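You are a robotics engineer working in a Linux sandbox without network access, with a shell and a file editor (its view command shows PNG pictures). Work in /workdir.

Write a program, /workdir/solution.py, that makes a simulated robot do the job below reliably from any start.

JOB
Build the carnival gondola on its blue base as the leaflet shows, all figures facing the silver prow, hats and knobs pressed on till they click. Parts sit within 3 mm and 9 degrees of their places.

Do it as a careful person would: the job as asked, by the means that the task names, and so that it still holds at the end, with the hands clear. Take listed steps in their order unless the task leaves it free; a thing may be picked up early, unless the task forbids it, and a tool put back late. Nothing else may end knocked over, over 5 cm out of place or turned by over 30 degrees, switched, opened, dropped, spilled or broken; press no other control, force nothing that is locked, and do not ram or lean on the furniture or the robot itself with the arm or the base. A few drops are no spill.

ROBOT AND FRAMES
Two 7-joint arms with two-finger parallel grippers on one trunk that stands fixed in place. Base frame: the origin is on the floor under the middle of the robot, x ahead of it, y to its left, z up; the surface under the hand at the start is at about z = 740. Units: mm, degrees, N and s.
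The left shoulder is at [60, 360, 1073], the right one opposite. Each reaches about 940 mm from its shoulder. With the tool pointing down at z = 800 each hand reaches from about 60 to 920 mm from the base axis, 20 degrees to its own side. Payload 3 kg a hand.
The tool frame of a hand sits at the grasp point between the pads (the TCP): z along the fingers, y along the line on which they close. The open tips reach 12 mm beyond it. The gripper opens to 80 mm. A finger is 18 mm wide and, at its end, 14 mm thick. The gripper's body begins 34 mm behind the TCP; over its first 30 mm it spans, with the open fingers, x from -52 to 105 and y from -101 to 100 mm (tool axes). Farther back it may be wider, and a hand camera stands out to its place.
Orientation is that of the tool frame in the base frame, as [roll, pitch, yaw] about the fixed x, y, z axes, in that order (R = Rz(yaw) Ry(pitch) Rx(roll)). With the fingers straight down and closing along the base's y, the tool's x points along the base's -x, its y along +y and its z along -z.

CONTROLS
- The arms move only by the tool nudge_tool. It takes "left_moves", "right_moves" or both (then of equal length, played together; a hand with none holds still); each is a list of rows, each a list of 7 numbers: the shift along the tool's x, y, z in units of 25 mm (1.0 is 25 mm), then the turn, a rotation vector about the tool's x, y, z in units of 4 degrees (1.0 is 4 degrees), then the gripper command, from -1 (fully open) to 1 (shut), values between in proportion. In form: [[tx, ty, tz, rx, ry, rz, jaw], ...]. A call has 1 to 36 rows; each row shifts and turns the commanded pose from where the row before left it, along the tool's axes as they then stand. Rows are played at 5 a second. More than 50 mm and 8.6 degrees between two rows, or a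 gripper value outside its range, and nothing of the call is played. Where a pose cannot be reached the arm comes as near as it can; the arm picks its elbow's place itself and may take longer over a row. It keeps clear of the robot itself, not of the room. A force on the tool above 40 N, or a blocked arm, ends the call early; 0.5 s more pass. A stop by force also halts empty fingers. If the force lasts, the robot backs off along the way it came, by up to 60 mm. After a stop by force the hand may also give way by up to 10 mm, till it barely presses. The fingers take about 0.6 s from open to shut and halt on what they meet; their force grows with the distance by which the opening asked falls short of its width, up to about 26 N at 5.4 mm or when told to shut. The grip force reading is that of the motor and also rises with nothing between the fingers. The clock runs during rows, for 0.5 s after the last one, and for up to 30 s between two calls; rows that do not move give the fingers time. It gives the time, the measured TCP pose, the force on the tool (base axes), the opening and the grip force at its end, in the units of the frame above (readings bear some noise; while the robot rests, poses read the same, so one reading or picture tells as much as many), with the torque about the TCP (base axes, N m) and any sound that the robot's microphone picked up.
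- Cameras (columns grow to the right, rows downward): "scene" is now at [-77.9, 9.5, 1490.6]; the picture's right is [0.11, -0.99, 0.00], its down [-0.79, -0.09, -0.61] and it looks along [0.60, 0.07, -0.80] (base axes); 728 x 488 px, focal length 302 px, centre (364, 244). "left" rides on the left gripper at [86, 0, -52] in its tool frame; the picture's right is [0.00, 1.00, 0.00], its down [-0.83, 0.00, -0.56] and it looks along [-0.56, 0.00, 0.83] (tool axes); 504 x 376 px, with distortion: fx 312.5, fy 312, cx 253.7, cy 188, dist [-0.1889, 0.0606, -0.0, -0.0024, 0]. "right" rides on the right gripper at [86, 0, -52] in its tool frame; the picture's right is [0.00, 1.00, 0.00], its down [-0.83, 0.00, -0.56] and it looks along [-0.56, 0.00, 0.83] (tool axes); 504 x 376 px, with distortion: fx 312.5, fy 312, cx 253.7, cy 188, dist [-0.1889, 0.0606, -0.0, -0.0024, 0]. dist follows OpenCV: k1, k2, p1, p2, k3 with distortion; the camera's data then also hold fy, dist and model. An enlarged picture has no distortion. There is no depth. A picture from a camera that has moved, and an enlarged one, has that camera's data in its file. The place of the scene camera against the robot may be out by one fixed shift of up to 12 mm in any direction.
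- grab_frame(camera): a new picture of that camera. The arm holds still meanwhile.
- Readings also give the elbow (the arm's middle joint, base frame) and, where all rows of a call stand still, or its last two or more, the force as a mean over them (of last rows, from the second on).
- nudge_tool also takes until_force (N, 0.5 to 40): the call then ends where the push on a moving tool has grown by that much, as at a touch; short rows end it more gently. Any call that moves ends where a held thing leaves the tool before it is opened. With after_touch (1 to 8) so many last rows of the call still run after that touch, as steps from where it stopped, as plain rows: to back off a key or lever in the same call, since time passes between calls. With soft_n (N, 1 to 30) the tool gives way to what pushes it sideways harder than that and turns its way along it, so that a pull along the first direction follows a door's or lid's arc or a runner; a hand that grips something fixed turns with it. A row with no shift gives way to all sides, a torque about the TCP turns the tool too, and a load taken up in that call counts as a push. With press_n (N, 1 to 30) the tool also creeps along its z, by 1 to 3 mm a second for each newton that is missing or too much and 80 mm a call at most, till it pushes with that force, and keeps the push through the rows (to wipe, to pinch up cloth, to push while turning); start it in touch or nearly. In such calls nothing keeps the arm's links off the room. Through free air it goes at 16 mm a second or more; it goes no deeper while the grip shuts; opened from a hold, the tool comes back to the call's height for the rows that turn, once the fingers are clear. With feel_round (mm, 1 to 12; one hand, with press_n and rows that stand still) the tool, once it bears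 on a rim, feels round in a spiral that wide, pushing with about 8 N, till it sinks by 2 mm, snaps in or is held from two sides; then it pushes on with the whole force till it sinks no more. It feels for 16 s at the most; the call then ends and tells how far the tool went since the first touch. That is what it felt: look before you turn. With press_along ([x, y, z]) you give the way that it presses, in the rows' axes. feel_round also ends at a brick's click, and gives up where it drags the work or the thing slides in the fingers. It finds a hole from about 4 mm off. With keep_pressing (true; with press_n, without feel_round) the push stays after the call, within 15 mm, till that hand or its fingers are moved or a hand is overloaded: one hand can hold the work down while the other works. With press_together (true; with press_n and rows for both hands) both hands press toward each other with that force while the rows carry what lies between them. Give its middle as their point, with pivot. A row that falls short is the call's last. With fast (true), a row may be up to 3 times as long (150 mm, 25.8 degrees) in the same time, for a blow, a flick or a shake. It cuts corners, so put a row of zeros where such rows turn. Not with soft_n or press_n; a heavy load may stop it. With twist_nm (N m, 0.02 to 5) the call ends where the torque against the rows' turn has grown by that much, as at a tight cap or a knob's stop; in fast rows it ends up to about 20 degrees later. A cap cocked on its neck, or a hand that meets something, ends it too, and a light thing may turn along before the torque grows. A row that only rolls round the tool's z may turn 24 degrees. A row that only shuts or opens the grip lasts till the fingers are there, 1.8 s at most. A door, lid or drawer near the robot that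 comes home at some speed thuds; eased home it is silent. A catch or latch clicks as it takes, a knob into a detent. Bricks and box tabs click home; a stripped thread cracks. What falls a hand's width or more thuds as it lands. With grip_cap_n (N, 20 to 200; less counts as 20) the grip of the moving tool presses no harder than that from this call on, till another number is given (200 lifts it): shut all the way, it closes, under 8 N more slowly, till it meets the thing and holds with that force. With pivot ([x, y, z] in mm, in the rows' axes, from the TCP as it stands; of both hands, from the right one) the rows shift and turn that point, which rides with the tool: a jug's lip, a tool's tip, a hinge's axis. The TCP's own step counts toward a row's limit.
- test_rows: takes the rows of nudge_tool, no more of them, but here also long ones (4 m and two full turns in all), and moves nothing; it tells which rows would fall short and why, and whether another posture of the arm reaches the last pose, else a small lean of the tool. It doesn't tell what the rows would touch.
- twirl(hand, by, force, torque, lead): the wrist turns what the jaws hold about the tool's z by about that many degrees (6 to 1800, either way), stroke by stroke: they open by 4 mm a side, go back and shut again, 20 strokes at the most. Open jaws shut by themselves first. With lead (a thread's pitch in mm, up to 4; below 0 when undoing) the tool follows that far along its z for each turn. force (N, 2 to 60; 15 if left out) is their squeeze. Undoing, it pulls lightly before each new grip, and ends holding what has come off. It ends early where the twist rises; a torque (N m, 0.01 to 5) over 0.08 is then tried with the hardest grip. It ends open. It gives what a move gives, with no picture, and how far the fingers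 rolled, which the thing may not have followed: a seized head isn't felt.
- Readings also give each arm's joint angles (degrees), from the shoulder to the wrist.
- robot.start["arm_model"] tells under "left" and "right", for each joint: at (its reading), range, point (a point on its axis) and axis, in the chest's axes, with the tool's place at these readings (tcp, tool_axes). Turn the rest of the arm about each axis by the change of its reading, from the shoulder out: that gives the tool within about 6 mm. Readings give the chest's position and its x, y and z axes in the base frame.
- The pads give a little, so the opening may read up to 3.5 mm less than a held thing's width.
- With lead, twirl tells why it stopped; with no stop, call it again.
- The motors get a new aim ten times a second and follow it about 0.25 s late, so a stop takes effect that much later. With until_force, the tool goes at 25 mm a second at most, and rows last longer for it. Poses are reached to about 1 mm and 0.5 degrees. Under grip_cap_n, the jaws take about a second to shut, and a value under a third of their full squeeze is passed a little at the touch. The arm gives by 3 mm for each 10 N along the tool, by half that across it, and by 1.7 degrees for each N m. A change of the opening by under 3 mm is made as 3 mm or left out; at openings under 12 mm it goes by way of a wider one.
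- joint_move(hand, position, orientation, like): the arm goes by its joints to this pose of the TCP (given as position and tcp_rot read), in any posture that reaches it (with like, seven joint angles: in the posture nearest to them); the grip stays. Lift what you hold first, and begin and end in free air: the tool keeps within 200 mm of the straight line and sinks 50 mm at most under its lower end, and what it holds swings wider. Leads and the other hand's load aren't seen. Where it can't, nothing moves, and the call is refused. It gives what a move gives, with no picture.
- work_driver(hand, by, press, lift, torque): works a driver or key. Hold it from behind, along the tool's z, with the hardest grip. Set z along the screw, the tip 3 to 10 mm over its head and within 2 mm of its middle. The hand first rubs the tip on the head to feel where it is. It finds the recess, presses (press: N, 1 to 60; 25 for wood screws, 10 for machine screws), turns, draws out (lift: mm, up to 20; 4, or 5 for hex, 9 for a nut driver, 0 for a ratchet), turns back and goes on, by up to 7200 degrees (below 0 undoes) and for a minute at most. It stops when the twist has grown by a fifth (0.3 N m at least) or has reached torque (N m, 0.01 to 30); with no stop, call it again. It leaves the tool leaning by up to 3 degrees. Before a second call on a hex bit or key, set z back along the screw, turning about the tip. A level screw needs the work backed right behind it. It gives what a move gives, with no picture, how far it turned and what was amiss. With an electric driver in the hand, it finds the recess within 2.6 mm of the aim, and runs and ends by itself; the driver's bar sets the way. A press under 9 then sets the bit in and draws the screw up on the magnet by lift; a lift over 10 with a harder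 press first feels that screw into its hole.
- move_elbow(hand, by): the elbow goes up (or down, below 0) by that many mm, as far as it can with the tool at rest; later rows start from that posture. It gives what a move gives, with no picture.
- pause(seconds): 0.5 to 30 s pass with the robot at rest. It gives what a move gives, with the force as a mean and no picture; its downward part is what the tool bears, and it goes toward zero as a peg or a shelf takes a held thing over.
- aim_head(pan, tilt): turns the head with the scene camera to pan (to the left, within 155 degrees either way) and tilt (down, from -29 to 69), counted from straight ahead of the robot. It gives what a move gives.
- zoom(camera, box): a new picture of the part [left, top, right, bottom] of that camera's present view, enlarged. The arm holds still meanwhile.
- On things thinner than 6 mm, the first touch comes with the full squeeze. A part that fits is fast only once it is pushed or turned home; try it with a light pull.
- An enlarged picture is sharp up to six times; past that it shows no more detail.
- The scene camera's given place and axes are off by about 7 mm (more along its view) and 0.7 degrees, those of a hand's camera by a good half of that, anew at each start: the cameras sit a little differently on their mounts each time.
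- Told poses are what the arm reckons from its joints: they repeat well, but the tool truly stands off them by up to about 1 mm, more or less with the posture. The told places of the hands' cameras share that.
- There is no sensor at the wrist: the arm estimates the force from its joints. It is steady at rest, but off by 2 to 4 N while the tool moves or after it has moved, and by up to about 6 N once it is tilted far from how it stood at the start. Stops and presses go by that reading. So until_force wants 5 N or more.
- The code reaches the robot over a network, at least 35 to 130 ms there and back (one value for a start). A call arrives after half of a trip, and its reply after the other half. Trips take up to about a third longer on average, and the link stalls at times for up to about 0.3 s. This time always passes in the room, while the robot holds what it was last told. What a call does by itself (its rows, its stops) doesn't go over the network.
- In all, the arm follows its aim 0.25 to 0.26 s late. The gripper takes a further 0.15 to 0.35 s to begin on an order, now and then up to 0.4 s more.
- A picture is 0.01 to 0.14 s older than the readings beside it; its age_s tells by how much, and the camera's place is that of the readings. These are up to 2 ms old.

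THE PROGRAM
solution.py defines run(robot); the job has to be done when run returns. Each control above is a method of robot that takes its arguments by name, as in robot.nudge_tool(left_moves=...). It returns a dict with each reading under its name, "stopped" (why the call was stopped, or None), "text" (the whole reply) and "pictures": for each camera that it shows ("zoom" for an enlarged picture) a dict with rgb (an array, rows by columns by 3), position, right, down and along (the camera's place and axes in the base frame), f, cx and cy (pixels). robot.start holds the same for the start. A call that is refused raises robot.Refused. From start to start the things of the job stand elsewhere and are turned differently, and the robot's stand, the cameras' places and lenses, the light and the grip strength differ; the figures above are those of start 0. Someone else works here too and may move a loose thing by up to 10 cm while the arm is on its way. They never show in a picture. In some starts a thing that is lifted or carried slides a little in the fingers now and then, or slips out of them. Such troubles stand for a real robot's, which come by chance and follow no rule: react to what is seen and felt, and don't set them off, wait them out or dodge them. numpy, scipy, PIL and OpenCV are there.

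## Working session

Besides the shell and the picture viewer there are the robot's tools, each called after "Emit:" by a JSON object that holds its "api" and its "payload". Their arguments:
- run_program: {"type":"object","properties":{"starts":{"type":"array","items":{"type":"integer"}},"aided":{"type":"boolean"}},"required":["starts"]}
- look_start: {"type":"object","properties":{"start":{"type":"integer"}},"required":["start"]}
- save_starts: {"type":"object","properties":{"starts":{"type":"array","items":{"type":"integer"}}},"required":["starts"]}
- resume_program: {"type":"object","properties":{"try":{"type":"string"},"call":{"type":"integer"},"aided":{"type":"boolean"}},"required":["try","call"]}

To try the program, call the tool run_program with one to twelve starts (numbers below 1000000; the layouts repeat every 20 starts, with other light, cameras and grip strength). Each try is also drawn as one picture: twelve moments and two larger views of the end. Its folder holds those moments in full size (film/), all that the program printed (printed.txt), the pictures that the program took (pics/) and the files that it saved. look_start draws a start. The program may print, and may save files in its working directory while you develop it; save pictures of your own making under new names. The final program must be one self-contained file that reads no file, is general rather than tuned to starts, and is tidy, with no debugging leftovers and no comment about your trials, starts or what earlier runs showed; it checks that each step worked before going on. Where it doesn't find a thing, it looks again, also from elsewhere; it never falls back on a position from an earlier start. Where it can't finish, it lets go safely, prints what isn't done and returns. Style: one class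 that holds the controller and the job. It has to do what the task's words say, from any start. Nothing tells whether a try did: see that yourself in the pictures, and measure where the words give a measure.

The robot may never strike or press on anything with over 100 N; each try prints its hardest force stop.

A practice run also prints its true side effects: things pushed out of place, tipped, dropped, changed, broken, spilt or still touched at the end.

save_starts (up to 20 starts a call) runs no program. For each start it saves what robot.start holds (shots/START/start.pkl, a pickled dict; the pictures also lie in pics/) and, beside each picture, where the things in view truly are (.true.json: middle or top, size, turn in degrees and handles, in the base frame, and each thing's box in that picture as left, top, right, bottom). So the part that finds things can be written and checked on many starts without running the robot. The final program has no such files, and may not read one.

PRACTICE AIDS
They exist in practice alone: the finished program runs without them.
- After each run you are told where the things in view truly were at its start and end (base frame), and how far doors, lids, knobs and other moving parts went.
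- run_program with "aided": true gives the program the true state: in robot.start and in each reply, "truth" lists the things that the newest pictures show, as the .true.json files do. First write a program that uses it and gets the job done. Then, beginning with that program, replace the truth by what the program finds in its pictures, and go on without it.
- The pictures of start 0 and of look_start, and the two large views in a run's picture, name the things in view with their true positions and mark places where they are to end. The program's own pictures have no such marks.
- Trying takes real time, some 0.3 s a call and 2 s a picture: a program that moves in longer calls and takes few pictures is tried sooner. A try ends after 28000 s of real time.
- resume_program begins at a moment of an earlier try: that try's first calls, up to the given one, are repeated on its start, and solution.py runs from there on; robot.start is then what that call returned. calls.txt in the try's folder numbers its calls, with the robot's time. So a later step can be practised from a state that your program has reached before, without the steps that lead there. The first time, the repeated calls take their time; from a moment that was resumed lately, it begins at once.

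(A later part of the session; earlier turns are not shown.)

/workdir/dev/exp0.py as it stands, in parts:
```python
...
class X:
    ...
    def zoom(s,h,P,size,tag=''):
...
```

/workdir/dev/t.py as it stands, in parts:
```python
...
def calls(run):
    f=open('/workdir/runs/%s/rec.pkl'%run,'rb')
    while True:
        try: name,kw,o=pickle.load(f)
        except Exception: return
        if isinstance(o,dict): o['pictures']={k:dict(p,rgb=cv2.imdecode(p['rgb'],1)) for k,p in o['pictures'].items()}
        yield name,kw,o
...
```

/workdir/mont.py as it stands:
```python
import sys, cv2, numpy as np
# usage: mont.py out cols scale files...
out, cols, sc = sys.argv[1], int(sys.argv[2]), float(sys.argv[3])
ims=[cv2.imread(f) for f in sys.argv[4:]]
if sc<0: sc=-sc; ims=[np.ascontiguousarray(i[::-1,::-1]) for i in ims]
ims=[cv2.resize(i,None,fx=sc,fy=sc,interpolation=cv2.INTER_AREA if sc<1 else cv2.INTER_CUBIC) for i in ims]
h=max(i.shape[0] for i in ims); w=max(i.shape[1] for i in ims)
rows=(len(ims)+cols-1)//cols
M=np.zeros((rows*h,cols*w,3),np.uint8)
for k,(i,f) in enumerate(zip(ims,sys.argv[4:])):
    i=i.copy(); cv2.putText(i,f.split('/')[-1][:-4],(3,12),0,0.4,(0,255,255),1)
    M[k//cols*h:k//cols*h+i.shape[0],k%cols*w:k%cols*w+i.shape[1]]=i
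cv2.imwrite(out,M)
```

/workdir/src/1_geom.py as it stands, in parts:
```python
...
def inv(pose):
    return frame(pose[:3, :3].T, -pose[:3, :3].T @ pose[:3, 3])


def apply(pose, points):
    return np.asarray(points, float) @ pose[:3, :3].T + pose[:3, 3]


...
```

```bash
cd /workdir && export OMP_NUM_THREADS=1 && cat > /tmp/a.py <<'E'
exec(open('/workdir/dev/t.py').read())
for i,(n,k,o) in enumerate(calls('017_start40')):
    if 229<=i<=243:
        print(i,n,{a:(np.array(b).round(2).tolist() if a=='box' else (np.array(b).sum(0).round(2).tolist(),len(b)) if a.endswith('moves') else b) for a,b in k.items()})
        if n!='zoom': print('    ',{a:b for a,b in o.items() if a.endswith(('position','rot','width','force'))})
    if i>243: break
E
python /tmp/a.py; ls runs/017_start40/show | grep comb
```

```text
229 nudge_tool {'right_moves': ([0.02, -0.02, 0.57, -0.07, 0.06, 0.12, 7.0], 7), 'until_force': 10}
     {'left_position': [687.3, 1.7, 920.4], 'left_tcp_rot': [180.0, 25.2, 30.0], 'left_wrist_force': [-0.9, 1.2, 2.6], 'left_width': 80.1, 'left_gripper_force': 0.2, 'right_position': [525.1, -96.8, 868.2], 'right_tcp_rot': [-180.0, 0.2, -90.5], 'right_wrist_force': [0.7, -0.5, 0.9], 'right_width': 3.9, 'right_gripper_force': 39.8, 'chest position': [-0.1, 0.0, 1073.1]}
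230 pause {'seconds': 0.6}
     {'left_position': [687.3, 1.7, 920.4], 'left_tcp_rot': [180.0, 25.2, 30.0], 'left_wrist_force': [-1.0, 1.2, 2.9], 'left_mean force': [-0.99, 1.24, 2.77], 'left_width': 80.1, 'left_gripper_force': 0.1, 'right_position': [525.1, -96.8, 868.4], 'right_tcp_rot': [-179.9, 0.2, -90.5], 'right_wrist_force': [0.7, -0.5, 0.8], 'right_mean force': [0.68, -0.46, 0.84], 'right_width': 3.9, 'right_gripper_force': 40.1, 'chest position': [-0.1, 0.0, 1073.1]}
231 zoom {'camera': 'right', 'box': [118, 166, 399, 376]}
232 zoom {'camera': 'right', 'box': [192, 169, 324, 267]}
233 zoom {'camera': 'left', 'box': [184, 202, 344, 322]}
234 zoom {'camera': 'left', 'box': [214, 194, 298, 257]}
235 nudge_tool {'right_moves': ([0.02, 0.0, 0.96, -0.05, -0.03, 0.02, 25.0], 25), 'until_force': 9}
     {'left_position': [687.4, 1.8, 920.4], 'left_tcp_rot': [180.0, 25.2, 30.0], 'left_wrist_force': [-0.6, 0.7, 1.7], 'left_width': 80.1, 'left_gripper_force': 0.0, 'right_position': [525.7, -96.3, 847.3], 'right_tcp_rot': [179.8, 0.1, -90.8], 'right_wrist_force': [0.7, 0.0, 1.6], 'right_width': 3.9, 'right_gripper_force': 39.6, 'chest position': [-0.1, 0.0, 1073.1]}
236 nudge_tool {'right_moves': ([0.0, 0.0, 0.0, 0.0, 0.0, 0.0, 0.8], 2)}
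     {'left_position': [687.3, 1.7, 920.4], 'left_tcp_rot': [180.0, 25.2, 30.0], 'left_wrist_force': [-0.7, 0.8, 1.7], 'left_mean force': [-0.74, 0.74, 1.69], 'left_width': 80.1, 'left_gripper_force': 0.1, 'right_position': [525.5, -96.7, 847.4], 'right_tcp_rot': [179.8, 0.3, -90.7], 'right_wrist_force': [-0.4, 1.6, 2.6], 'right_mean force': [0.06, 0.49, 2.07], 'right_width': 23.8, 'right_gripper_force': 0.0, 'chest position': [-0.1, 0.1, 1073.1]}
237 nudge_tool {'right_moves': ([-0.0, 0.0, -1.12, 0.0, 0.0, 0.0, 2.8], 7)}
     {'left_position': [687.4, 1.7, 920.3], 'left_tcp_rot': [180.0, 25.2, 30.0], 'left_wrist_force': [-0.8, 0.7, 1.6], 'left_width': 80.1, 'left_gripper_force': 0.1, 'right_position': [525.5, -97.2, 874.9], 'right_tcp_rot': [179.8, 0.2, -90.8], 'right_wrist_force': [0.8, -1.0, -0.3], 'right_width': 23.8, 'right_gripper_force': 0.1, 'chest position': [-0.0, 0.0, 1073.1]}
238 pause {'seconds': 0.6}
     {'left_position': [687.3, 1.7, 920.4], 'left_tcp_rot': [180.0, 25.2, 30.0], 'left_wrist_force': [-0.7, 1.0, 1.8], 'left_mean force': [-0.66, 0.74, 1.65], 'left_width': 80.1, 'left_gripper_force': 0.1, 'right_position': [525.4, -97.2, 874.6], 'right_tcp_rot': [179.8, 0.2, -90.8], 'right_wrist_force': [0.8, -0.9, -0.2], 'right_mean force': [0.82, -0.9, -0.19], 'right_width': 23.8, 'right_gripper_force': 0.1, 'chest position': [-0.1, 0.0, 1073.1]}
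239 zoom {'camera': 'right', 'box': [125, 153, 391, 351]}
240 zoom {'camera': 'right', 'box': [213, 162, 299, 226]}
241 zoom {'camera': 'left', 'box': [193, 196, 336, 303]}
242 zoom {'camera': 'left', 'box': [214, 184, 298, 247]}
243 nudge_tool {'right_moves': ([-0.0, 0.0, -0.92, 0.0, 0.0, 0.0, 0.4], 1)}
     {'left_position': [687.3, 1.6, 920.4], 'left_tcp_rot': [180.0, 25.2, 30.0], 'left_wrist_force': [0.5, 1.3, -0.3], 'left_width': 80.1, 'left_gripper_force': 0.1, 'right_position': [526.1, -95.8, 898.5], 'right_tcp_rot': [179.8, 0.2, -90.8], 'right_wrist_force': [-1.1, -0.3, 2.2], 'right_width': 23.8, 'right_gripper_force': 0.1, 'chest position': [-0.2, 0.0, 1073.1]}
009_comb.png
010_comb.png
011_comb.png
012_comb.png
013_comb.png
014_comb.png
015_comb.png
016_comb.png
017_comb.png
018_comb.png
```

```bash
cd /workdir && cp solution.py /tmp/solution_dev.py && cat > solution.py <<'E'
import numpy as np, cv2
def run(robot):
    ims=[]
    def look(label):
        r=robot.pause(seconds=0.6)
        a=robot.zoom(camera='right',box=[190,140,324,240])['pictures']['zoom']['rgb']
        b=robot.zoom(camera='left',box=[184,190,344,310])['pictures']['zoom']['rgb']
        im=np.vstack([np.asarray(x,np.uint8)[::-1,::-1,::-1] for x in (a,b)]).copy()
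        cv2.putText(im,label,(3,20),0,.7,(0,255,255),1); ims.append(im)
        print(label,r['right_position'],r['right_width'],r['right_mean force'])
    look('in')
    j=1-24/40
    robot.nudge_tool(right_moves=[[0,0,0,0,0,0,j]]*2); look('open')
    robot.nudge_tool(right_moves=[[0,0,-.1,0,0,0,j]]*4); look('10')
    robot.nudge_tool(right_moves=[[0,0,-.24,0,0,0,j]]*3); look('28')
    cv2.imwrite('exp.png',np.hstack(ims))
E
```

```text
(no output)
```

Emit:
{"api": "resume_program", "payload": {"try": "017_start40", "call": 235}}

```text
start 40: the program ran to its end; ended at 425 s after 15 calls; force stops 0; side effects: none; picture: runs/018_start40/film.png
truly, at the start (base frame, mm): gondola hull middle [389.0, 73.0, 773.0], turned -81.0 degrees; red seat middle [553.0, 463.0, 766.0], turned 57.0 degrees; pink lady figure middle [377.0, 273.0, 776.0], turned -52.0 degrees; purple gentleman figure middle [634.0, 384.0, 765.0], turned 30.0 degrees; striped gondolier figure middle [490.0, 332.0, 776.0], turned 160.0 degrees; silver prow comb middle [583.0, -219.0, 793.0], turned -90.0 degrees; gold stern curl middle [523.0, -210.0, 783.0], turned -90.0 degrees; wooden oar middle [463.0, -229.0, 797.0], turned -90.0 degrees; little lantern middle [664.0, -273.0, 764.0], turned 150.0 degrees; red striped pole middle [533.0, -315.0, 810.0], turned -90.0 degrees; blue striped pole middle [468.0, -315.0, 810.0], turned -90.0 degrees; straw hat middle [626.0, 304.0, 752.0], turned 29.0 degrees; black hat middle [533.0, 379.0, 757.0], turned -90.0 degrees; gold knob middle [658.0, -308.0, 747.0], turned 66.0 degrees; gold knob middle [519.0, -263.0, 758.0], turned -109.0 degrees; canal base middle [533.0, 30.0, 763.0], turned -90.0 degrees
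truly, at the end (base frame, mm): gondola hull middle [525.0, 29.0, 789.0], turned -90.0 degrees; red seat middle [553.0, 464.0, 766.0], turned 57.0 degrees; pink lady figure middle [377.0, 273.0, 776.0], turned -52.0 degrees; purple gentleman figure middle [634.0, 384.0, 765.0], turned 30.0 degrees; striped gondolier figure middle [490.0, 332.0, 776.0], turned 160.0 degrees; silver prow comb middle [463.0, -103.0, 767.0], turned 59.0 degrees; gold stern curl middle [525.0, 147.0, 817.0], turned -90.0 degrees; wooden oar middle [463.0, -229.0, 797.0], turned -90.0 degrees; little lantern middle [664.0, -273.0, 764.0], turned 150.0 degrees; red striped pole middle [533.0, -315.0, 810.0], turned -90.0 degrees; blue striped pole middle [468.0, -315.0, 810.0], turned -90.0 degrees; straw hat middle [626.0, 304.0, 751.0], turned 29.0 degrees; black hat middle [533.0, 379.0, 757.0], turned -90.0 degrees; gold knob middle [519.0, -263.0, 758.0], turned -110.0 degrees; gondola leaflet middle [831.0, -6.0, 873.0], turned -92.0 degrees; canal base middle [533.0, 29.0, 763.0], turned -90.0 degrees
in [525.6, -96.3, 847.2] 3.9 [0.57, -0.09, 1.75]
open [525.5, -96.4, 847.4] 23.8 [1.06, -0.33, 2.61]
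10 [525.1, -96.8, 856.9] 23.8 [-0.46, 0.71, 1.53]
28 [525.1, -97.0, 874.9] 23.8 [0.28, 1.37, -0.33]
```

View /workdir/runs/018_start40/exp.png

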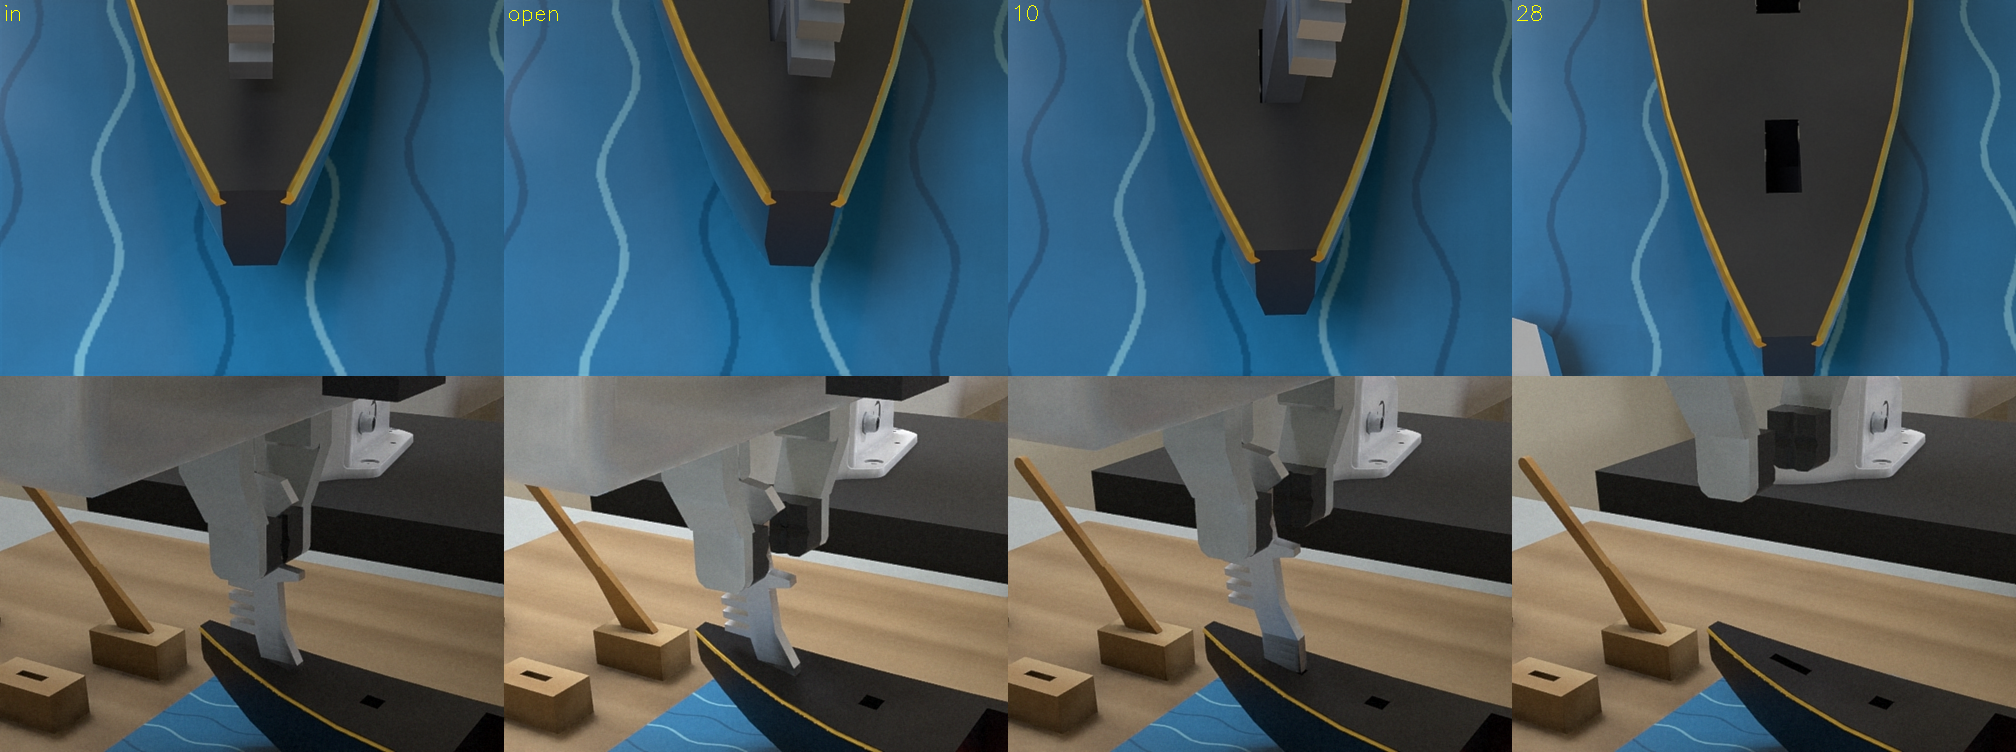

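```bash
cd /workdir && cat > solution.py <<'E'
import numpy as np, cv2
from scipy.spatial.transform import Rotation
def run(robot):
    rng=np.random.default_rng(0); ims=[]
    S={'r':robot.start}; home=np.array(robot.start['right_position']); R0=Rotation.from_euler('xyz',robot.start['right_tcp_rot'],degrees=True)
    def mv(rows,**k): S['r']=robot.nudge_tool(right_moves=rows,**k); return S['r']
    def jaw(w): return mv([[0,0,0,0,0,0,1-w/40]]*2)
    def goto(x,z,w):
        R=Rotation.from_euler('xyz',S['r']['right_tcp_rot'],degrees=True)
        d=R.inv().apply(home+R0.apply([x,0,-z])-S['r']['right_position']); n=1+int(np.linalg.norm(d)/2)
        mv([[*(d/25/n),*((R.inv()*R0).as_rotvec(degrees=True)/4/n),1-w/40]]*n)
    def prow():
        a=np.asarray(robot.zoom(camera='left',box=[184,190,344,310])['pictures']['zoom']['rgb'],np.uint8)[::-1,::-1]
        S['im']=a[:,:,::-1].copy()
        a=a.astype(int)[270:,200:330]; m=(a[...,0]>a[...,2]+70)&(a[...,1]>a[...,2]+40)
        y,x=np.nonzero(m); return np.median(y-0.75*x)
    ref=prow()
    def stuck(): 
        d=prow()-ref; S['d']=round(d,1); return abs(d)>3.5
    def free(x,z):
        out=[]
        for name in ('again','slide','slide2','down'):
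            if name=='again': jaw(0); jaw(24)
            if name=='slide': jaw(12); goto(x+3,z,12); goto(x,z,12); jaw(24)
            if name=='slide2': jaw(12); goto(x-3,z,12); goto(x,z,12); jaw(24)
            if name=='down': jaw(12); goto(x,z-2,12); goto(x,z,12); jaw(24)
            s=stuck(); out.append((name,S['d']))
            if not s: break
        return out
    jaw(24); print('first',stuck(),S['d'],free(0,0))
    for k in range(44):
        x,z=rng.uniform(-.6,.6,2)+((0,0) if k%2==0 else (3,9.5))
        goto(x,z,24); w=jaw(0)['right_width']
        mv([[0,0,-.08,0,0,0,1]]*2); mv([[0,0,.04,0,0,0,1]]*7,until_force=9); jaw(24)
        s=stuck(); print(k,round(x,1),round(z,1),w,S['d'],free(x,z) if s else '')
        if k<2 or k>41: ims.append(S['im'])
    cv2.imwrite('exp.png',np.hstack(ims))
E
```

```text
(no output)
```

Emit:
{"api": "resume_program", "payload": {"try": "017_start40", "call": 235}}

```text
start 40: the program ran to its end; ended at 942 s after 460 calls; force stops 2, the hardest at 40 N; side effects: none; picture: runs/019_start40/film.png
truly, at the start (base frame, mm): gondola hull middle [389.0, 73.0, 773.0], turned -81.0 degrees; red seat middle [553.0, 463.0, 766.0], turned 57.0 degrees; pink lady figure middle [377.0, 273.0, 776.0], turned -52.0 degrees; purple gentleman figure middle [634.0, 384.0, 765.0], turned 30.0 degrees; striped gondolier figure middle [490.0, 332.0, 776.0], turned 160.0 degrees; silver prow comb middle [583.0, -219.0, 793.0], turned -90.0 degrees; gold stern curl middle [523.0, -210.0, 783.0], turned -90.0 degrees; wooden oar middle [463.0, -229.0, 797.0], turned -90.0 degrees; little lantern middle [664.0, -273.0, 764.0], turned 150.0 degrees; red striped pole middle [533.0, -315.0, 810.0], turned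 -90.0 degrees; blue striped pole middle [468.0, -315.0, 810.0], turned -90.0 degrees; straw hat middle [626.0, 304.0, 752.0], turned 29.0 degrees; black hat middle [533.0, 379.0, 757.0], turned -90.0 degrees; gold knob middle [658.0, -308.0, 747.0], turned 66.0 degrees; gold knob middle [519.0, -263.0, 758.0], turned -109.0 degrees; canal base middle [533.0, 30.0, 763.0], turned -90.0 degrees
truly, at the end (base frame, mm): gondola hull middle [526.0, 25.0, 793.0], turned -91.0 degrees; red seat middle [554.0, 464.0, 761.0], turned 54.0 degrees; pink lady figure middle [377.0, 270.0, 776.0], turned -52.0 degrees; purple gentleman figure middle [634.0, 384.0, 765.0], turned 30.0 degrees; striped gondolier figure middle [490.0, 329.0, 776.0], turned 160.0 degrees; silver prow comb middle [524.0, -105.0, 825.0], turned -91.0 degrees; gold stern curl middle [581.0, 97.0, 769.0], turned 45.0 degrees; wooden oar middle [462.0, -233.0, 797.0], turned -90.0 degrees; little lantern middle [664.0, -273.0, 764.0], turned 150.0 degrees; red striped pole middle [532.0, -318.0, 810.0], turned -90.0 degrees; blue striped pole middle [467.0, -318.0, 810.0], turned -90.0 degrees; straw hat middle [629.0, 302.0, 751.0], turned 34.0 degrees; black hat middle [533.0, 376.0, 757.0], turned -90.0 degrees; gold knob middle [658.0, -308.0, 747.0], turned 66.0 degrees; gold knob middle [518.0, -265.0, 758.0], turned -110.0 degrees; canal base middle [534.0, 26.0, 763.0], turned -90.0 degrees
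first True 8.8 [('again', np.float64(9.2)), ('slide', np.float64(9.5)), ('slide2', np.float64(2.8))]
0 0.2 -0.3 3.9 3.2 
1 2.4 8.9 3.9 1.5 
2 0.4 0.5 3.9 2.8 
3 3.1 9.8 3.9 0.8 
4 0.1 0.5 3.9 0.8 
5 3.4 8.9 3.9 1.5 
6 0.4 -0.6 3.9 2.2 
7 3.3 9.1 3.9 0.5 
8 0.4 0.0 3.9 2.0 
9 2.8 9.4 3.9 1.8 
10 -0.6 -0.5 3.9 1.1 
11 3.2 9.7 3.9 0.8 
12 0.1 -0.1 3.9 1.2 
13 3.6 10.1 3.9 1.0 
14 0.2 0.2 3.9 2.0 
15 3.2 9.4 3.9 1.2 
16 -0.4 0.3 3.9 1.2 
17 3.0 9.3 3.9 0.2 
18 -0.0 0.5 3.9 2.0 
19 3.5 9.3 3.9 0.2 
20 0.1 -0.2 3.9 1.2 
21 3.1 9.3 3.9 0.9 
22 -0.1 0.5 3.9 0.2 
23 2.7 9.6 3.9 0.5 
24 -0.5 0.4 3.9 0.5 
25 3.3 9.2 3.9 0.2 
26 0.5 -0.5 3.9 2.0 
27 2.8 9.1 3.9 1.2 
28 -0.1 0.4 3.9 2.0 
29 2.7 9.0 3.9 0.8 
30 -0.1 -0.4 3.9 1.5 
31 2.5 9.6 3.9 0.5 
32 -0.2 0.2 3.9 2.0 
33 2.6 10.0 3.9 -0.5 
34 -0.2 -0.5 3.4 13.2 [('again', np.float64(10.5)), ('slide', np.float64(12.2)), ('slide2', np.float64(15.2)), ('down', np.float64(12.8))]
35 3.2 10.0 3.6 7.8 [('again', np.float64(6.5)), ('slide', np.float64(8.2)), ('slide2', np.float64(8.2)), ('down', np.float64(8.0))]
36 -0.1 0.5 3.9 7.5 [('again', np.float64(8.0)), ('slide', np.float64(8.0)), ('slide2', np.float64(8.0)), ('down', np.float64(8.0))]
37 3.0 9.4 3.9 9.5 [('again', np.float64(6.8)), ('slide', np.float64(6.5)), ('slide2', np.float64(6.5)), ('down', np.float64(6.5))]
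38 0.1 0.6 3.9 7.0 [('again', np.float64(7.0)), ('slide', np.float64(7.0)), ('slide2', np.float64(7.0)), ('down', np.float64(7.0))]
39 3.5 9.5 3.9 6.8 [('again', np.float64(6.8)), ('slide', np.float64(6.8)), ('slide2', np.float64(6.8)), ('down', np.float64(5.4))]
40 0.3 -0.0 3.9 6.2 [('again', np.float64(6.2)), ('slide', np.float64(6.2)), ('slide2', np.float64(6.2)), ('down', np.float64(6.2))]
41 3.0 9.8 3.9 10.2 [('again', np.float64(10.8)), ('slide', np.float64(10.5)), ('slide2', np.float64(10.8)), ('down', np.float64(10.8))]
42 -0.1 0.3 3.9 6.0 [('again', np.float64(7.0)), ('slide', np.float64(7.0)), ('slide2', np.float64(7.0)), ('down', np.float64(7.0))]
43 3.3 10.0 3.9 11.2 [('again', np.float64(11.5)), ('slide', np.float64(11.5)), ('slide2', np.float64(11.5)), ('down', np.float64(11.2))]
```

```bash
cd /workdir && python - <<'E'
s=open('solution.py').read()
s=s.replace("def goto(x,z,w):","def goto(x,z,w,lean=0):").replace("n=1+int(np.linalg.norm(d)/2)","rv=(R.inv()*R0*Rotation.from_euler('y',lean,degrees=True)).as_rotvec(degrees=True); n=1+int(np.linalg.norm(d)/2)")
s=s.replace("mv([[*(d/25/n),*((R.inv()*R0).as_rotvec(degrees=True)/4/n),1-w/40]]*n)","m=1+int(np.linalg.norm(rv)/4)\n        mv([[*(d/25/n),*(rv/4/n),1-w/40]]*n if m==1 else [[*(d/25/n),0,0,0,1-w/40]]*n+[[0,0,0,*(rv/4/m),1-w/40]]*m)")
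a=s.index("    for k in range(44):")
s=s[:a]+'''    out=[]
    for k in range(90):
        x,z=rng.uniform(-.7,.7,2)+(3,9.5); z+=rng.uniform(0,3)*(k%3==0); lean=rng.choice([0,0,0,7.5,15,22.5,-7.5,-15])
        goto(x,z,24,lean); w=jaw(0)['right_width']
        c,s=np.cos(np.radians(lean)),np.sin(np.radians(lean))
        mv([[.08*s,0,-.08*c,0,0,0,1]]*2); mv([[-.04*s,0,.04*c,0,0,0,1]]*7,until_force=9); jaw(24)
        s=stuck(); out.append((w,float(S['d'])))
        if s: print(k,x,z,lean,w,S['d']); break
    print(len(out),np.min(out,0),np.max(out,0))
'''
open('solution.py','w').write(s)
E
```

```text
(no output)
```

Emit:
{"api": "resume_program", "payload": {"try": "017_start40", "call": 235}}

```text
start 40: the program ran to its end; ended at 706 s after 226 calls; force stops 0; side effects: none; picture: runs/020_start40/film.png
truly, at the start (base frame, mm): gondola hull middle [389.0, 73.0, 773.0], turned -81.0 degrees; red seat middle [553.0, 463.0, 766.0], turned 57.0 degrees; pink lady figure middle [377.0, 273.0, 776.0], turned -52.0 degrees; purple gentleman figure middle [634.0, 384.0, 765.0], turned 30.0 degrees; striped gondolier figure middle [490.0, 332.0, 776.0], turned 160.0 degrees; silver prow comb middle [583.0, -219.0, 793.0], turned -90.0 degrees; gold stern curl middle [523.0, -210.0, 783.0], turned -90.0 degrees; wooden oar middle [463.0, -229.0, 797.0], turned -90.0 degrees; little lantern middle [664.0, -273.0, 764.0], turned 150.0 degrees; red striped pole middle [533.0, -315.0, 810.0], turned -90.0 degrees; blue striped pole middle [468.0, -315.0, 810.0], turned -90.0 degrees; straw hat middle [626.0, 304.0, 752.0], turned 29.0 degrees; black hat middle [533.0, 379.0, 757.0], turned -90.0 degrees; gold knob middle [658.0, -308.0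, 747.0], turned 66.0 degrees; gold knob middle [519.0, -263.0, 758.0], turned -109.0 degrees; canal base middle [533.0, 30.0, 763.0], turned -90.0 degrees
truly, at the end (base frame, mm): gondola hull middle [526.0, 29.0, 793.0], turned -91.0 degrees; red seat middle [554.0, 464.0, 761.0], turned 54.0 degrees; pink lady figure middle [377.0, 273.0, 776.0], turned -52.0 degrees; purple gentleman figure middle [634.0, 384.0, 765.0], turned 30.0 degrees; striped gondolier figure middle [490.0, 332.0, 776.0], turned 160.0 degrees; silver prow comb middle [524.0, -101.0, 825.0], turned -91.0 degrees; gold stern curl middle [565.0, -121.0, 769.0], turned 174.0 degrees; wooden oar middle [463.0, -229.0, 797.0], turned -90.0 degrees; little lantern middle [664.0, -273.0, 764.0], turned 150.0 degrees; red striped pole middle [533.0, -315.0, 810.0], turned -90.0 degrees; blue striped pole middle [468.0, -315.0, 810.0], turned -90.0 degrees; straw hat middle [627.0, 304.0, 751.0], turned 29.0 degrees; black hat middle [533.0, 379.0, 757.0], turned -90.0 degrees; gold knob middle [658.0, -308.0, 747.0], turned 66.0 degrees; gold knob middle [519.0, -263.0, 758.0], turned -110.0 degrees; canal base middle [533.0, 30.0, 763.0], turned -90.0 degrees
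first True 8.8 [('again', np.float64(9.2)), ('slide', np.float64(9.5)), ('slide2', np.float64(2.8))]
34 2.393366012273942 9.282033970325775 -7.5 3.9 5.5
35 [ 3.4 -1.5] [3.9 5.5]
```

```bash
cd /workdir && ls runs/020_start40/ runs/020_start40/pics | head -100 | tr '\n' ' '; F=$(ls runs/020_start40/pics/*.png | tail -8); python mont.py /tmp/m.png 4 0.8 $F
```

```text
runs/020_start40/: calls.txt film film.png pics printed.txt solution.py  runs/020_start40/pics: 266_zoom.json 266_zoom.png 268_zoom.json 268_zoom.png 271_zoom.json 271_zoom.png 276_zoom.json 276_zoom.png 281_zoom.json 281_zoom.png 288_zoom.json 288_zoom.png 294_zoom.json 294_zoom.png 300_zoom.json 300_zoom.png 307_zoom.json 307_zoom.png 313_zoom.json 313_zoom.png 319_zoom.json 319_zoom.png 326_zoom.json 326_zoom.png 332_zoom.json 332_zoom.png 338_zoom.json 338_zoom.png 345_zoom.json 345_zoom.png 351_zoom.json 351_zoom.png 357_zoom.json 357_zoom.png 364_zoom.json 364_zoom.png 370_zoom.json 370_zoom.png 376_zoom.json 376_zoom.png 382_zoom.json 382_zoom.png 389_zoom.json 389_zoom.png 395_zoom.json 395_zoom.png 401_zoom.json 401_zoom.png 407_zoom.json 407_zoom.png 414_zoom.json 414_zoom.png 420_zoom.json 420_zoom.png 426_zoom.json 426_zoom.png 432_zoom.json 432_zoom.png 439_zoom.json 439_zoom.png 445_zoom.json 445_zoom.png 451_zoom.json 451_zoom.png 457_zoom.json 457_zoom.png 464_zoom.json 464_zoom.png 470_zoom.json 470_zoom.png 476_zoom.json 476_zoom.png 482_zoom.json 482_zoom.png 488_zoom.json 488_zoom.png 495_zoom.json 495_zoom.png 501_zoom.json 501_zoom.png 
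```

View /tmp/m.png

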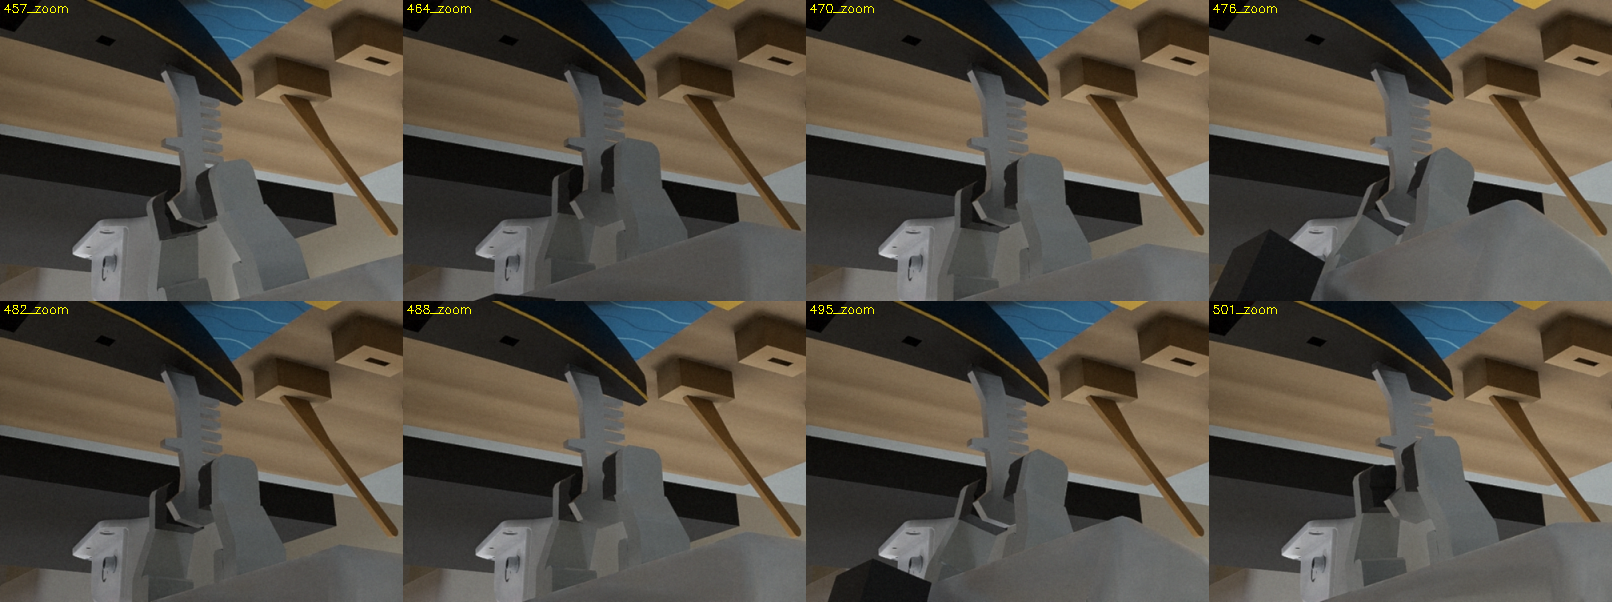

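```bash
cd /workdir && for s in 40 43 44 46 48 49 50 52 54 55; do echo "== $s"; awk '/^PLAN/{p=($0~/hat|knob/); if(p) printf "\n%s %s %s tilt %s %s |",$2,$3,$4,$10,$11} p&&/^   in /{printf " in %s",$2} p&&/^   grip/{printf " w %s",$2} p&&/^   press/{gsub(/[][]/," "); printf " P%s%s z%s",$2,substr($3,1,1),$6}' runs/017_start$s/log.txt; echo; done | grep -v '^$'; cat src/3b_search.py | sed -n 95,305p
```

```text
== 40
straw hat direct tilt [35, 0] | w 13.7 in 0.94 P12T z855.9
black hat direct tilt [0, 0] | w 23.8 in 1.26 P12F z834.4 P20T z832.7
first knob direct tilt [37, 52] | w 12.9 in 1.58 P12F z866. P20T z864.2
second knob haul tilt [0, 0] | w 17.6
second knob direct tilt [45, 45] | w 13.2 in 0.74 P12F z865.1 P20T z863.8
== 43
straw hat direct tilt [0, 0] | w 14.0 in 1.01 P12T z856.1
black hat direct tilt [0, 0] | w 24.1 in 0.83 P12T z833.
first knob direct tilt [38, 53] | w 13.3 in 0.94 P12F z865.6 P20T z862.4
second knob haul tilt [0, 0] | w 15.3
second knob haul tilt [0, 0] | w 13.3
second knob direct tilt [45, 45] | w 13.3
second knob direct tilt [45, 45] | w 13.3 in 1.25 P12F z866.3 P20T z862.3
== 44
straw hat direct tilt [0, 0] | w 14.3 in 1.05 P12T z855.2
black hat direct tilt [0, 0] | w 24.0 in 0.58 P12T z833.
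first knob haul tilt [0, 0] | w 15.4
first knob direct tilt [45, 45] | w 13.2 in 1.21 P12F z867.2 P20T z863.5
second knob haul tilt [0, 0] | w 13.2
second knob direct tilt [45, 45] | w 13.2 in 1.71 P12F z866.8 P20T z863.
== 46
straw hat direct tilt [0, 0] | w 14.2 in 1.0 P12T z856.
black hat direct tilt [0, 0] | w 24.0 in 0.7 P12T z832.4
first knob direct tilt [44, 45] | w 13.2 in 1.01 P12F z865.1 P20T z852.1
second knob direct tilt [37, 52] | w 13.4 in 1.32 P12F z866. P20F z854.4 P26F z840.1 P30F z818.8
== 48
straw hat direct tilt [0, 0] | w 13.9 in 1.0 P12T z856.6
black hat direct tilt [0, 0] | w 23.8 in 1.0 P12T z833.
first knob haul tilt [0, 0] | w 17.5
first knob direct tilt [45, 45] | w 13.0 in 1.43 P12F z866.9 P20T z865.7
second knob haul tilt [0, 0] | w 17.3
second knob direct tilt [45, 44] | w 13.2 in 1.33 P12F z866.9 P20T z865.2
== 49
straw hat direct tilt [0, 0] | w 14.1 in 1.02 P12T z856.5
black hat direct tilt [0, 0] | w 24.0 in 0.82 P12T z833.1
first knob direct tilt [1, 0] | w 13.2 in 0.6 P12F z873.3 P20T z871.8
second knob haul tilt [20, 20] | w 0.0
second knob haul tilt [0, 0] | w 15.3
second knob direct tilt [45, 45] | w 13.2 in 1.37 P12F z867.3 P20T z865.5
== 50
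straw hat direct tilt [0, 0] | w 13.9 in 1.02 P12T z856.6
black hat direct tilt [0, 0] | w 23.6 in 0.96 P12T z833.6
first knob haul tilt [0, 0] | w 15.8
first knob direct tilt [45, 45] | w 13.1 in 1.11 P12F z866.9 P20T z865.5
second knob haul tilt [20, 20] | w 12.4
second knob direct tilt [45, 44] | w 13.1 in 0.8 P12F z866.4 P20T z865.1
== 52
straw hat direct tilt [0, 0] | w 14.2 in 0.81 P12T z856.3
black hat direct tilt [0, 0] | w 24.1 in 0.86 P12T z833.5
first knob direct tilt [38, 52] | w 13.3 in 0.93 P12F z866.1 P20T z856.6
second knob haul tilt [0, 0] | w 17.6
second knob direct tilt [45, 44] | w 13.4 in 1.11 P12F z867.6 P20T z859.3
second knob direct tilt [4, 1] | w 13.2 in 0.89 P12F z866.6 P20F z865.1 P26F z864.7 P30F z847.9
== 54
straw hat direct tilt [0, 0] | w 14.3 in 0.73 P12T z856.6
black hat direct tilt [0, 0] | w 24.0 in 1.06 P12T z833.5
first knob direct tilt [37, 52] | w 13.2 in 1.18 P12F z866. P20T z861.3
second knob direct tilt [30, 59] | w 13.2 in 0.82 P12F z865.1 P20T z859.1
== 55
straw hat direct tilt [0, 0] | w 14.0 in 1.01 P12T z857.1
black hat direct tilt [0, 0] | w 23.8 in 0.65 P12T z832.4
first knob direct tilt [30, 60] | w 13.0 in 1.1 P12F z865.5 P20T z864.1
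second knob direct tilt [37, 52] | w 13.0 in 0.98 P12F z867. P20T z865.8
            cells = (pixels.round().astype(int) + border) @ strides + layer * layers[0].size
            return layers.take(cells[:, None] + moves).sum(0) / (len(cells) + 6)

        for k, pose in enumerate(poses):
            _, pixels, normals = outline(view, body_at(body, pose), 110)
            edges = response(pixels, np.round(np.arctan2(normals[:, 1], normals[:, 0]) * 8 / np.pi).astype(int) % 8)
            pixels, names = paint_spots(view, body_at(body, pose), 70)
            scores[k] += np.sqrt(edges * response(pixels, 8 + np.searchsorted(paints, names)))[move_of]
    best = scores.max(1) / len(views)
    return [(best[k], shift(*offsets[scores[k].argmax()]) @ poses[k]) for k in np.argsort(-best)]


def edge_match(view, body):
    """The share of the body's edges that the view shows where they should be."""
    points, pixels, normals = outline(view, body, 500)
    if not len(points):
        return 0.0
    tolerance = max(1.0, 0.3 * np.median(scale_at(view, points)))
    offsets, clear = nearest_edges(view, pixels, normals, 1.5 * tolerance)
    return (clear * np.exp(-(offsets / tolerance) ** 2)).sum() / (len(points) + 10)


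def paint_match(view, body):
    """How well the view shows each of the body's paints where it should be."""
    pixels, names = paint_spots(view, body, 200)
    colours = view.rgb[tuple(pixels.round().astype(int).T[::-1])]
    matches = [(0.01 + paint_map(colours[None, names == paint], paint).mean()) ** np.mean(names == paint) for paint in set(names)]
    return np.prod(matches) * len(names) / (len(names) + 4)


def likeness(views, part, pose):
    """How well the views show a body where it is thought to be; 1 is what is usual for it."""
    body = body_at(part, pose)
    return np.mean([edge_match(view, body) * paint_match(view, body) ** 0.4 for view in views]) / part.usual


def broadside(body, eye):
    """How much of its surface a body turns to an eye: a half for a ball, near to nothing for a plate edge on."""
    return np.abs(body.mesh.normals[body.mesh.skin_faces] @ unit(apply(inv(body.pose), eye) - body.mesh.middle)).mean()


def distinct(directions, degrees, symmetry):
    """Thins out directions in the frame of a part that looks the same after so many turns about z."""
    turns = np.array([turn(z=360 * k / symmetry)[:3, :3] for k in range(symmetry)])
    kept, taken = [], np.zeros((0, 3))
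    for direction in directions:
        if np.all(taken @ direction < np.cos(np.radians(degrees))):
            kept.append(direction)
            taken = np.r_[taken, turns @ direction]
    return kept


def resting_sides(part):
    """The directions in a part that can point down while it lies on a table."""
    hull, weight = ConvexHull(part.mesh.corners), part.mesh.skin.mean(0)
    normals, heights = hull.equations[:, :3], -hull.equations @ np.r_[weight, 1]
    feet = np.c_[weight + normals * heights[:, None], np.ones(len(heights))]
    stable = np.flatnonzero((feet @ hull.equations.T).max(1) < 0.05)
    return distinct([-UP, *normals[stable[np.argsort(heights[stable])]]], 50, part.symmetry)


def all_sides(part):
    levels, turns = np.linspace(-1, 1, 600), 2.4 * np.arange(600)
    rims = np.sqrt(1 - levels ** 2)
    return distinct(np.c_[rims * np.cos(turns), rims * np.sin(turns), levels], 21, part.symmetry)


def attitudes(part, middle, sides, density):
    """Poses about a middle with each of the sides down, turned about the vertical in steps of a few pixels."""
    step = np.degrees(4.5 / (part.mesh.radius * density))
    poses = []
    for side in sides:
        laid = frame(Rotation.align_vectors([-UP], [side])[0].as_matrix()) @ shift(*-part.mesh.middle)
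        ways = np.arange(0, 360 / part.symmetry if abs(side[2]) > 0.999 else 360, step)
        poses += [shift(*middle) @ turn(z=way) @ laid for way in ways]
    return poses


def spins(part, pose):
    """The poses in which a part looks the same."""
    return [pose @ turn(z=360 * k / part.symmetry) for k in range(part.symmetry)]


def offset_from(part, pose, goal):
    """How far a part's pose is from a goal, in mm at its middle and in degrees."""
    middle = shift(*part.mesh.middle * ([1, 1, 1] if part.symmetry == 1 else UP))
    mm, degrees = min((gap(same @ middle, goal @ middle) for same in spins(part, pose)), key=lambda pair: pair[1])
    return mm, angle(pose[:3, 2], goal[:3, 2]) if part.symmetry == ROUND else degrees


def fitted(views, part, ranked, count):
    """Fits the first few of the ranked poses that differ. Returns (likeness, pose) for each."""
    tried, found = [], []
    for _, pose in ranked:
        if len(tried) < count and all(np.any(np.greater(offset_from(part, pose, other), (5, 22))) for other in tried):
            tried.append(pose)
            guess, own = body_at(part, pose), [copy.copy(view) for view in views]
            stands = [([view], STAND) for view in own if len(own) > 1]
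            fit(own, [(guess, leeway(4, 12))], stands, reaches=np.geomspace(2.5 / density_for(part), 0.25, 9))
            found.append((likeness(own, part, guess.pose), guess.pose))
    return found


def above_ground(part, pose, ground):
    """The share of a part that is not sunk in a relief; what plugs into a hole does not count."""
    points = apply(pose, part.mesh.skin[part.mesh.skin[:, 2] >= part.depth * (part.name in HOLDERS)])
    return np.mean(points[:, 2] > height_at(ground, points) - 1.8)


def landed(part, pose, ground):
    """The pose set right on a relief, if it is so near to it that the part must rest there."""
    depth = sunk(ground, [pose], np.r_[part.mesh.corners, part.mesh.skin])[0]
    return shift(z=depth * (abs(depth) < 4)) @ pose


def spun(views, part, pose):
    """Likenesses and poses for the turns of a part about its own axis that go best with the views."""
    fine = density_for(part)
    poses = [pose @ turn(z=way) for way in range(0, 360 // part.symmetry, 6) if part.symmetry != ROUND]
    return fitted(views, part, seek(views, part, poses, grid(0.6 / fine, *[0.7 / fine] * 3), 2 * fine), 3) if poses else []


def recognise(views, part, reach, ground):
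    """The likeness and the pose of a part that is within reach of where it is thought to be, however it lies."""
    middle, fine = middle_of(part), density_for(part)
    coarse = [shrunk(view, middle, part.mesh.radius + reach, fine) for view in views]
    found = []

    def keep(scored):
        """Of poses that match alike, the one that explains more edges is worth more."""
        for score, pose in scored:
            score *= above_ground(part, pose, ground) ** 3
            edges = sum(len(outline(view, body_at(part, pose), 2000)[0]) for view in coarse)
            found.append((score * edges ** 0.4, score, pose))

    def try_out(poses, density, count):
        keep(fitted(views, part, seek(views, part, poses, grid(1.2 / density, reach, reach, reach), density), count))

    try_out([part.pose], fine, 1)
    for side in resting_sides(part):
        try_out(attitudes(part, middle, [side], fine), fine, 2)
        if best(found)[1] > CLEARLY + 0.1:
            break
    if best(found)[1] < CLEARLY:
        density = np.sqrt(fine * 8 / part.mesh.radius)
        try_out(attitudes(part, middle, all_sides(part), density), density, 5)
    keep(spun(views, part, best(found)[2]))
    _, score, pose = best(found)
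    return score, landed(part, pose, ground)


def silhouette(view, *bodies):
    mask = np.zeros(view.size[::-1], np.uint8)
    for body in bodies:
        triangles = apply(body.pose, body.mesh.corners)[body.mesh.faces]
        ahead = apply(inv(view.camera), triangles)[..., 2].min(1) > 30
        for triangle in project(view, triangles[ahead]):
            cv2.fillConvexPoly(mask, triangle.round().astype(np.int32), 1)
    return mask


def sightings(view, part, free):
    """The places round which the free pixels of a view have most of a part's paints and of edges."""
    names, amounts = np.unique(part.mesh.paints[part.mesh.skin_faces], return_counts=True)
    blur = 0.3 * part.mesh.radius * scale_at(view, on_level(view, view.size / 2, TABLE))

    def share(layer):
        return cv2.GaussianBlur(np.float32(layer * free), (0, 0), blur)

    signs = share(edge_maps(view).max(0) ** 2)
    for name, amount in zip(names, amounts / amounts.sum()):
        if name in paints_of(part):
            signs *= (0.02 + share(paint_map(view.rgb, STRIPES.get(name, name)))) ** amount
    for _ in range(5):
        _, strength, _, pixel = cv2.minMaxLoc(signs)
        cv2.circle(signs, pixel, int(3.5 * blur), 0, -1)
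        if strength > 0.002:
            yield on_level(view, pixel, TABLE + 25)


def grounded(view, body, ground):
    """The body's pose, moved along the line of sight till it rests on a relief."""
    middle = middle_of(body)
    moves = np.arange(-80, 80)[:, None] * unit(middle - view.camera[:3, 3])
    lowest = apply(body.pose, body.mesh.corners)[:, 2].min()
    return shift(*moves[np.argmax(lowest + moves[:, 2] < height_at(ground, middle + moves))]) @ body.pose


def resting_at(view, part, place, ground):
    """Likenesses and poses of a part that rests about where a view shows a place."""
    density, reach = density_for(part), 4 + 0.4 * part.mesh.radius
    poses = attitudes(part, place, resting_sides(part), density)
    ranked = seek([view], part, poses, grid(1 / density, reach, reach, 0), density)
    return [(score, grounded(view, body_at(part, pose), ground)) for score, pose in fitted([view], part, ranked, 3)]


def blue_slab(view):
    """The pose of the blue patch that is most like the base in size, but for a half turn."""
    mask = cv2.morphologyEx(np.uint8(paint_map(view.rgb, "water") > 0.4), cv2.MORPH_CLOSE, np.ones((3, 3)))
    slabs = [cv2.minAreaRect(on_level(view, pixels[:, 0], TABLE + 27)[:, :2].astype(np.float32))
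             for pixels in cv2.findContours(mask, cv2.RETR_EXTERNAL, cv2.CHAIN_APPROX_SIMPLE)[0]]
    slabs = [(abs(max(size) - 350) + abs(min(size) - 130), *centre, way + 90 * (size[0] < size[1]))
             for centre, size, way in slabs]
    misfit, x, y, way = min(slabs, default=(np.inf, 0, 0, 0))
    return shift(x, y, TABLE + 27) @ turn(z=way) if misfit < 70 else None


TABLE = 740.0
STAND = leeway(0.9, 0.1)
CLEARLY, FAIRLY, FAINTLY = 0.8, 0.6, 0.42
```

```bash
cd /workdir && export OMP_NUM_THREADS=1 && for s in 43 52 55; do echo == $s; grep -n -E "REFUSED|Trouble|other arm" runs/017_start$s/log.txt | cut -c1-230 | head -9; done; cat dev/cl.py
```

```text
== 43
69:   REFUSED 265 joint_move it found no way there; nothing moved
70:   # 266 nudge_tool ['left hand out of reach, approached as far as the arm can: row 4 (row 4: the arm would meet the other arm; short by 8.0 mm and 4.0 degrees)']
71:Trouble: the arm fell short
72:   REFUSED 267 joint_move it found no way there; nothing moved
73:Trouble: the arm fell short
117:Trouble: the gentleman slipped out of the fingers
129:Trouble: the gentleman slipped out of the fingers
189:Trouble: the blue pole slipped out of the fingers
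211:Trouble: the blue pole does not go in
== 52
72:Trouble: the comb is not where it was
81:   REFUSED 379 joint_move it found no way there; nothing moved
82:   # 380 nudge_tool ['left hand out of reach, approached as far as the arm can: row 6 (row 6: the arm would meet the other arm; short by 5.0 mm and 3.0 degrees)']
83:Trouble: the arm fell short
85:   REFUSED 387 joint_move it found no way there; nothing moved
86:   # 388 nudge_tool ['left hand out of reach, approached as far as the arm can: row 17 (row 17: the arm would meet the other arm; short by 9.0 mm and 6.0 degrees)']
87:Trouble: the arm fell short
89:   REFUSED 395 joint_move it found no way there; nothing moved
90:   # 396 nudge_tool ['left hand out of reach, approached as far as the arm can: row 17 (row 17: the arm would meet the other arm; short by 9.0 mm and 6.0 degrees)']
== 55
96:Trouble: the comb is not where it was
103:   REFUSED 530 joint_move it found no way there; nothing moved
104:   # 531 nudge_tool ['left hand out of reach, approached as far as the arm can: row 12 (row 12: the arm would meet the other arm; short by 9.0 mm and 5.0 degrees)']
105:Trouble: the arm fell short
107:   REFUSED 538 joint_move it found no way there; nothing moved
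108:   # 539 nudge_tool ['left hand out of reach, approached as far as the arm can: row 17 (row 17: the arm would meet the other arm; short by 4.0 mm and 3.0 degrees)']
109:Trouble: the arm fell short
110:   # 540 nudge_tool ['left hand out of reach, approached as far as the arm can: row 2 (row 2: the arm would meet the other arm; short by 6.0 mm and 0.0 degrees)']
112:   REFUSED 548 joint_move it found no way there; nothing moved
"""python dev/cl.py RUN hand first last : calls of a run"""
import pickle,sys,numpy as np
run,h,a,b=sys.argv[1:5]; f=open('/workdir/runs/%s/rec.pkl'%run,'rb')
for i in range(int(b)+1):
    n,k,o=pickle.load(f)
    if i>=int(a) and n!='zoom':
        w=k.get('hand') or ','.join('%s%d'%(x[0],len(v)) for x,v in k.items() if 'moves' in x)
        print(i,n[:5],w,*([o] if isinstance(o,str) else [o[h+'_position'],o[h+'_wrist_force'],o[h+'_width'],o[h+'_gripper_force'],*([np.round(o[h+'_joint angles']).astype(int)] if len(sys.argv)>5 else [])]))
```

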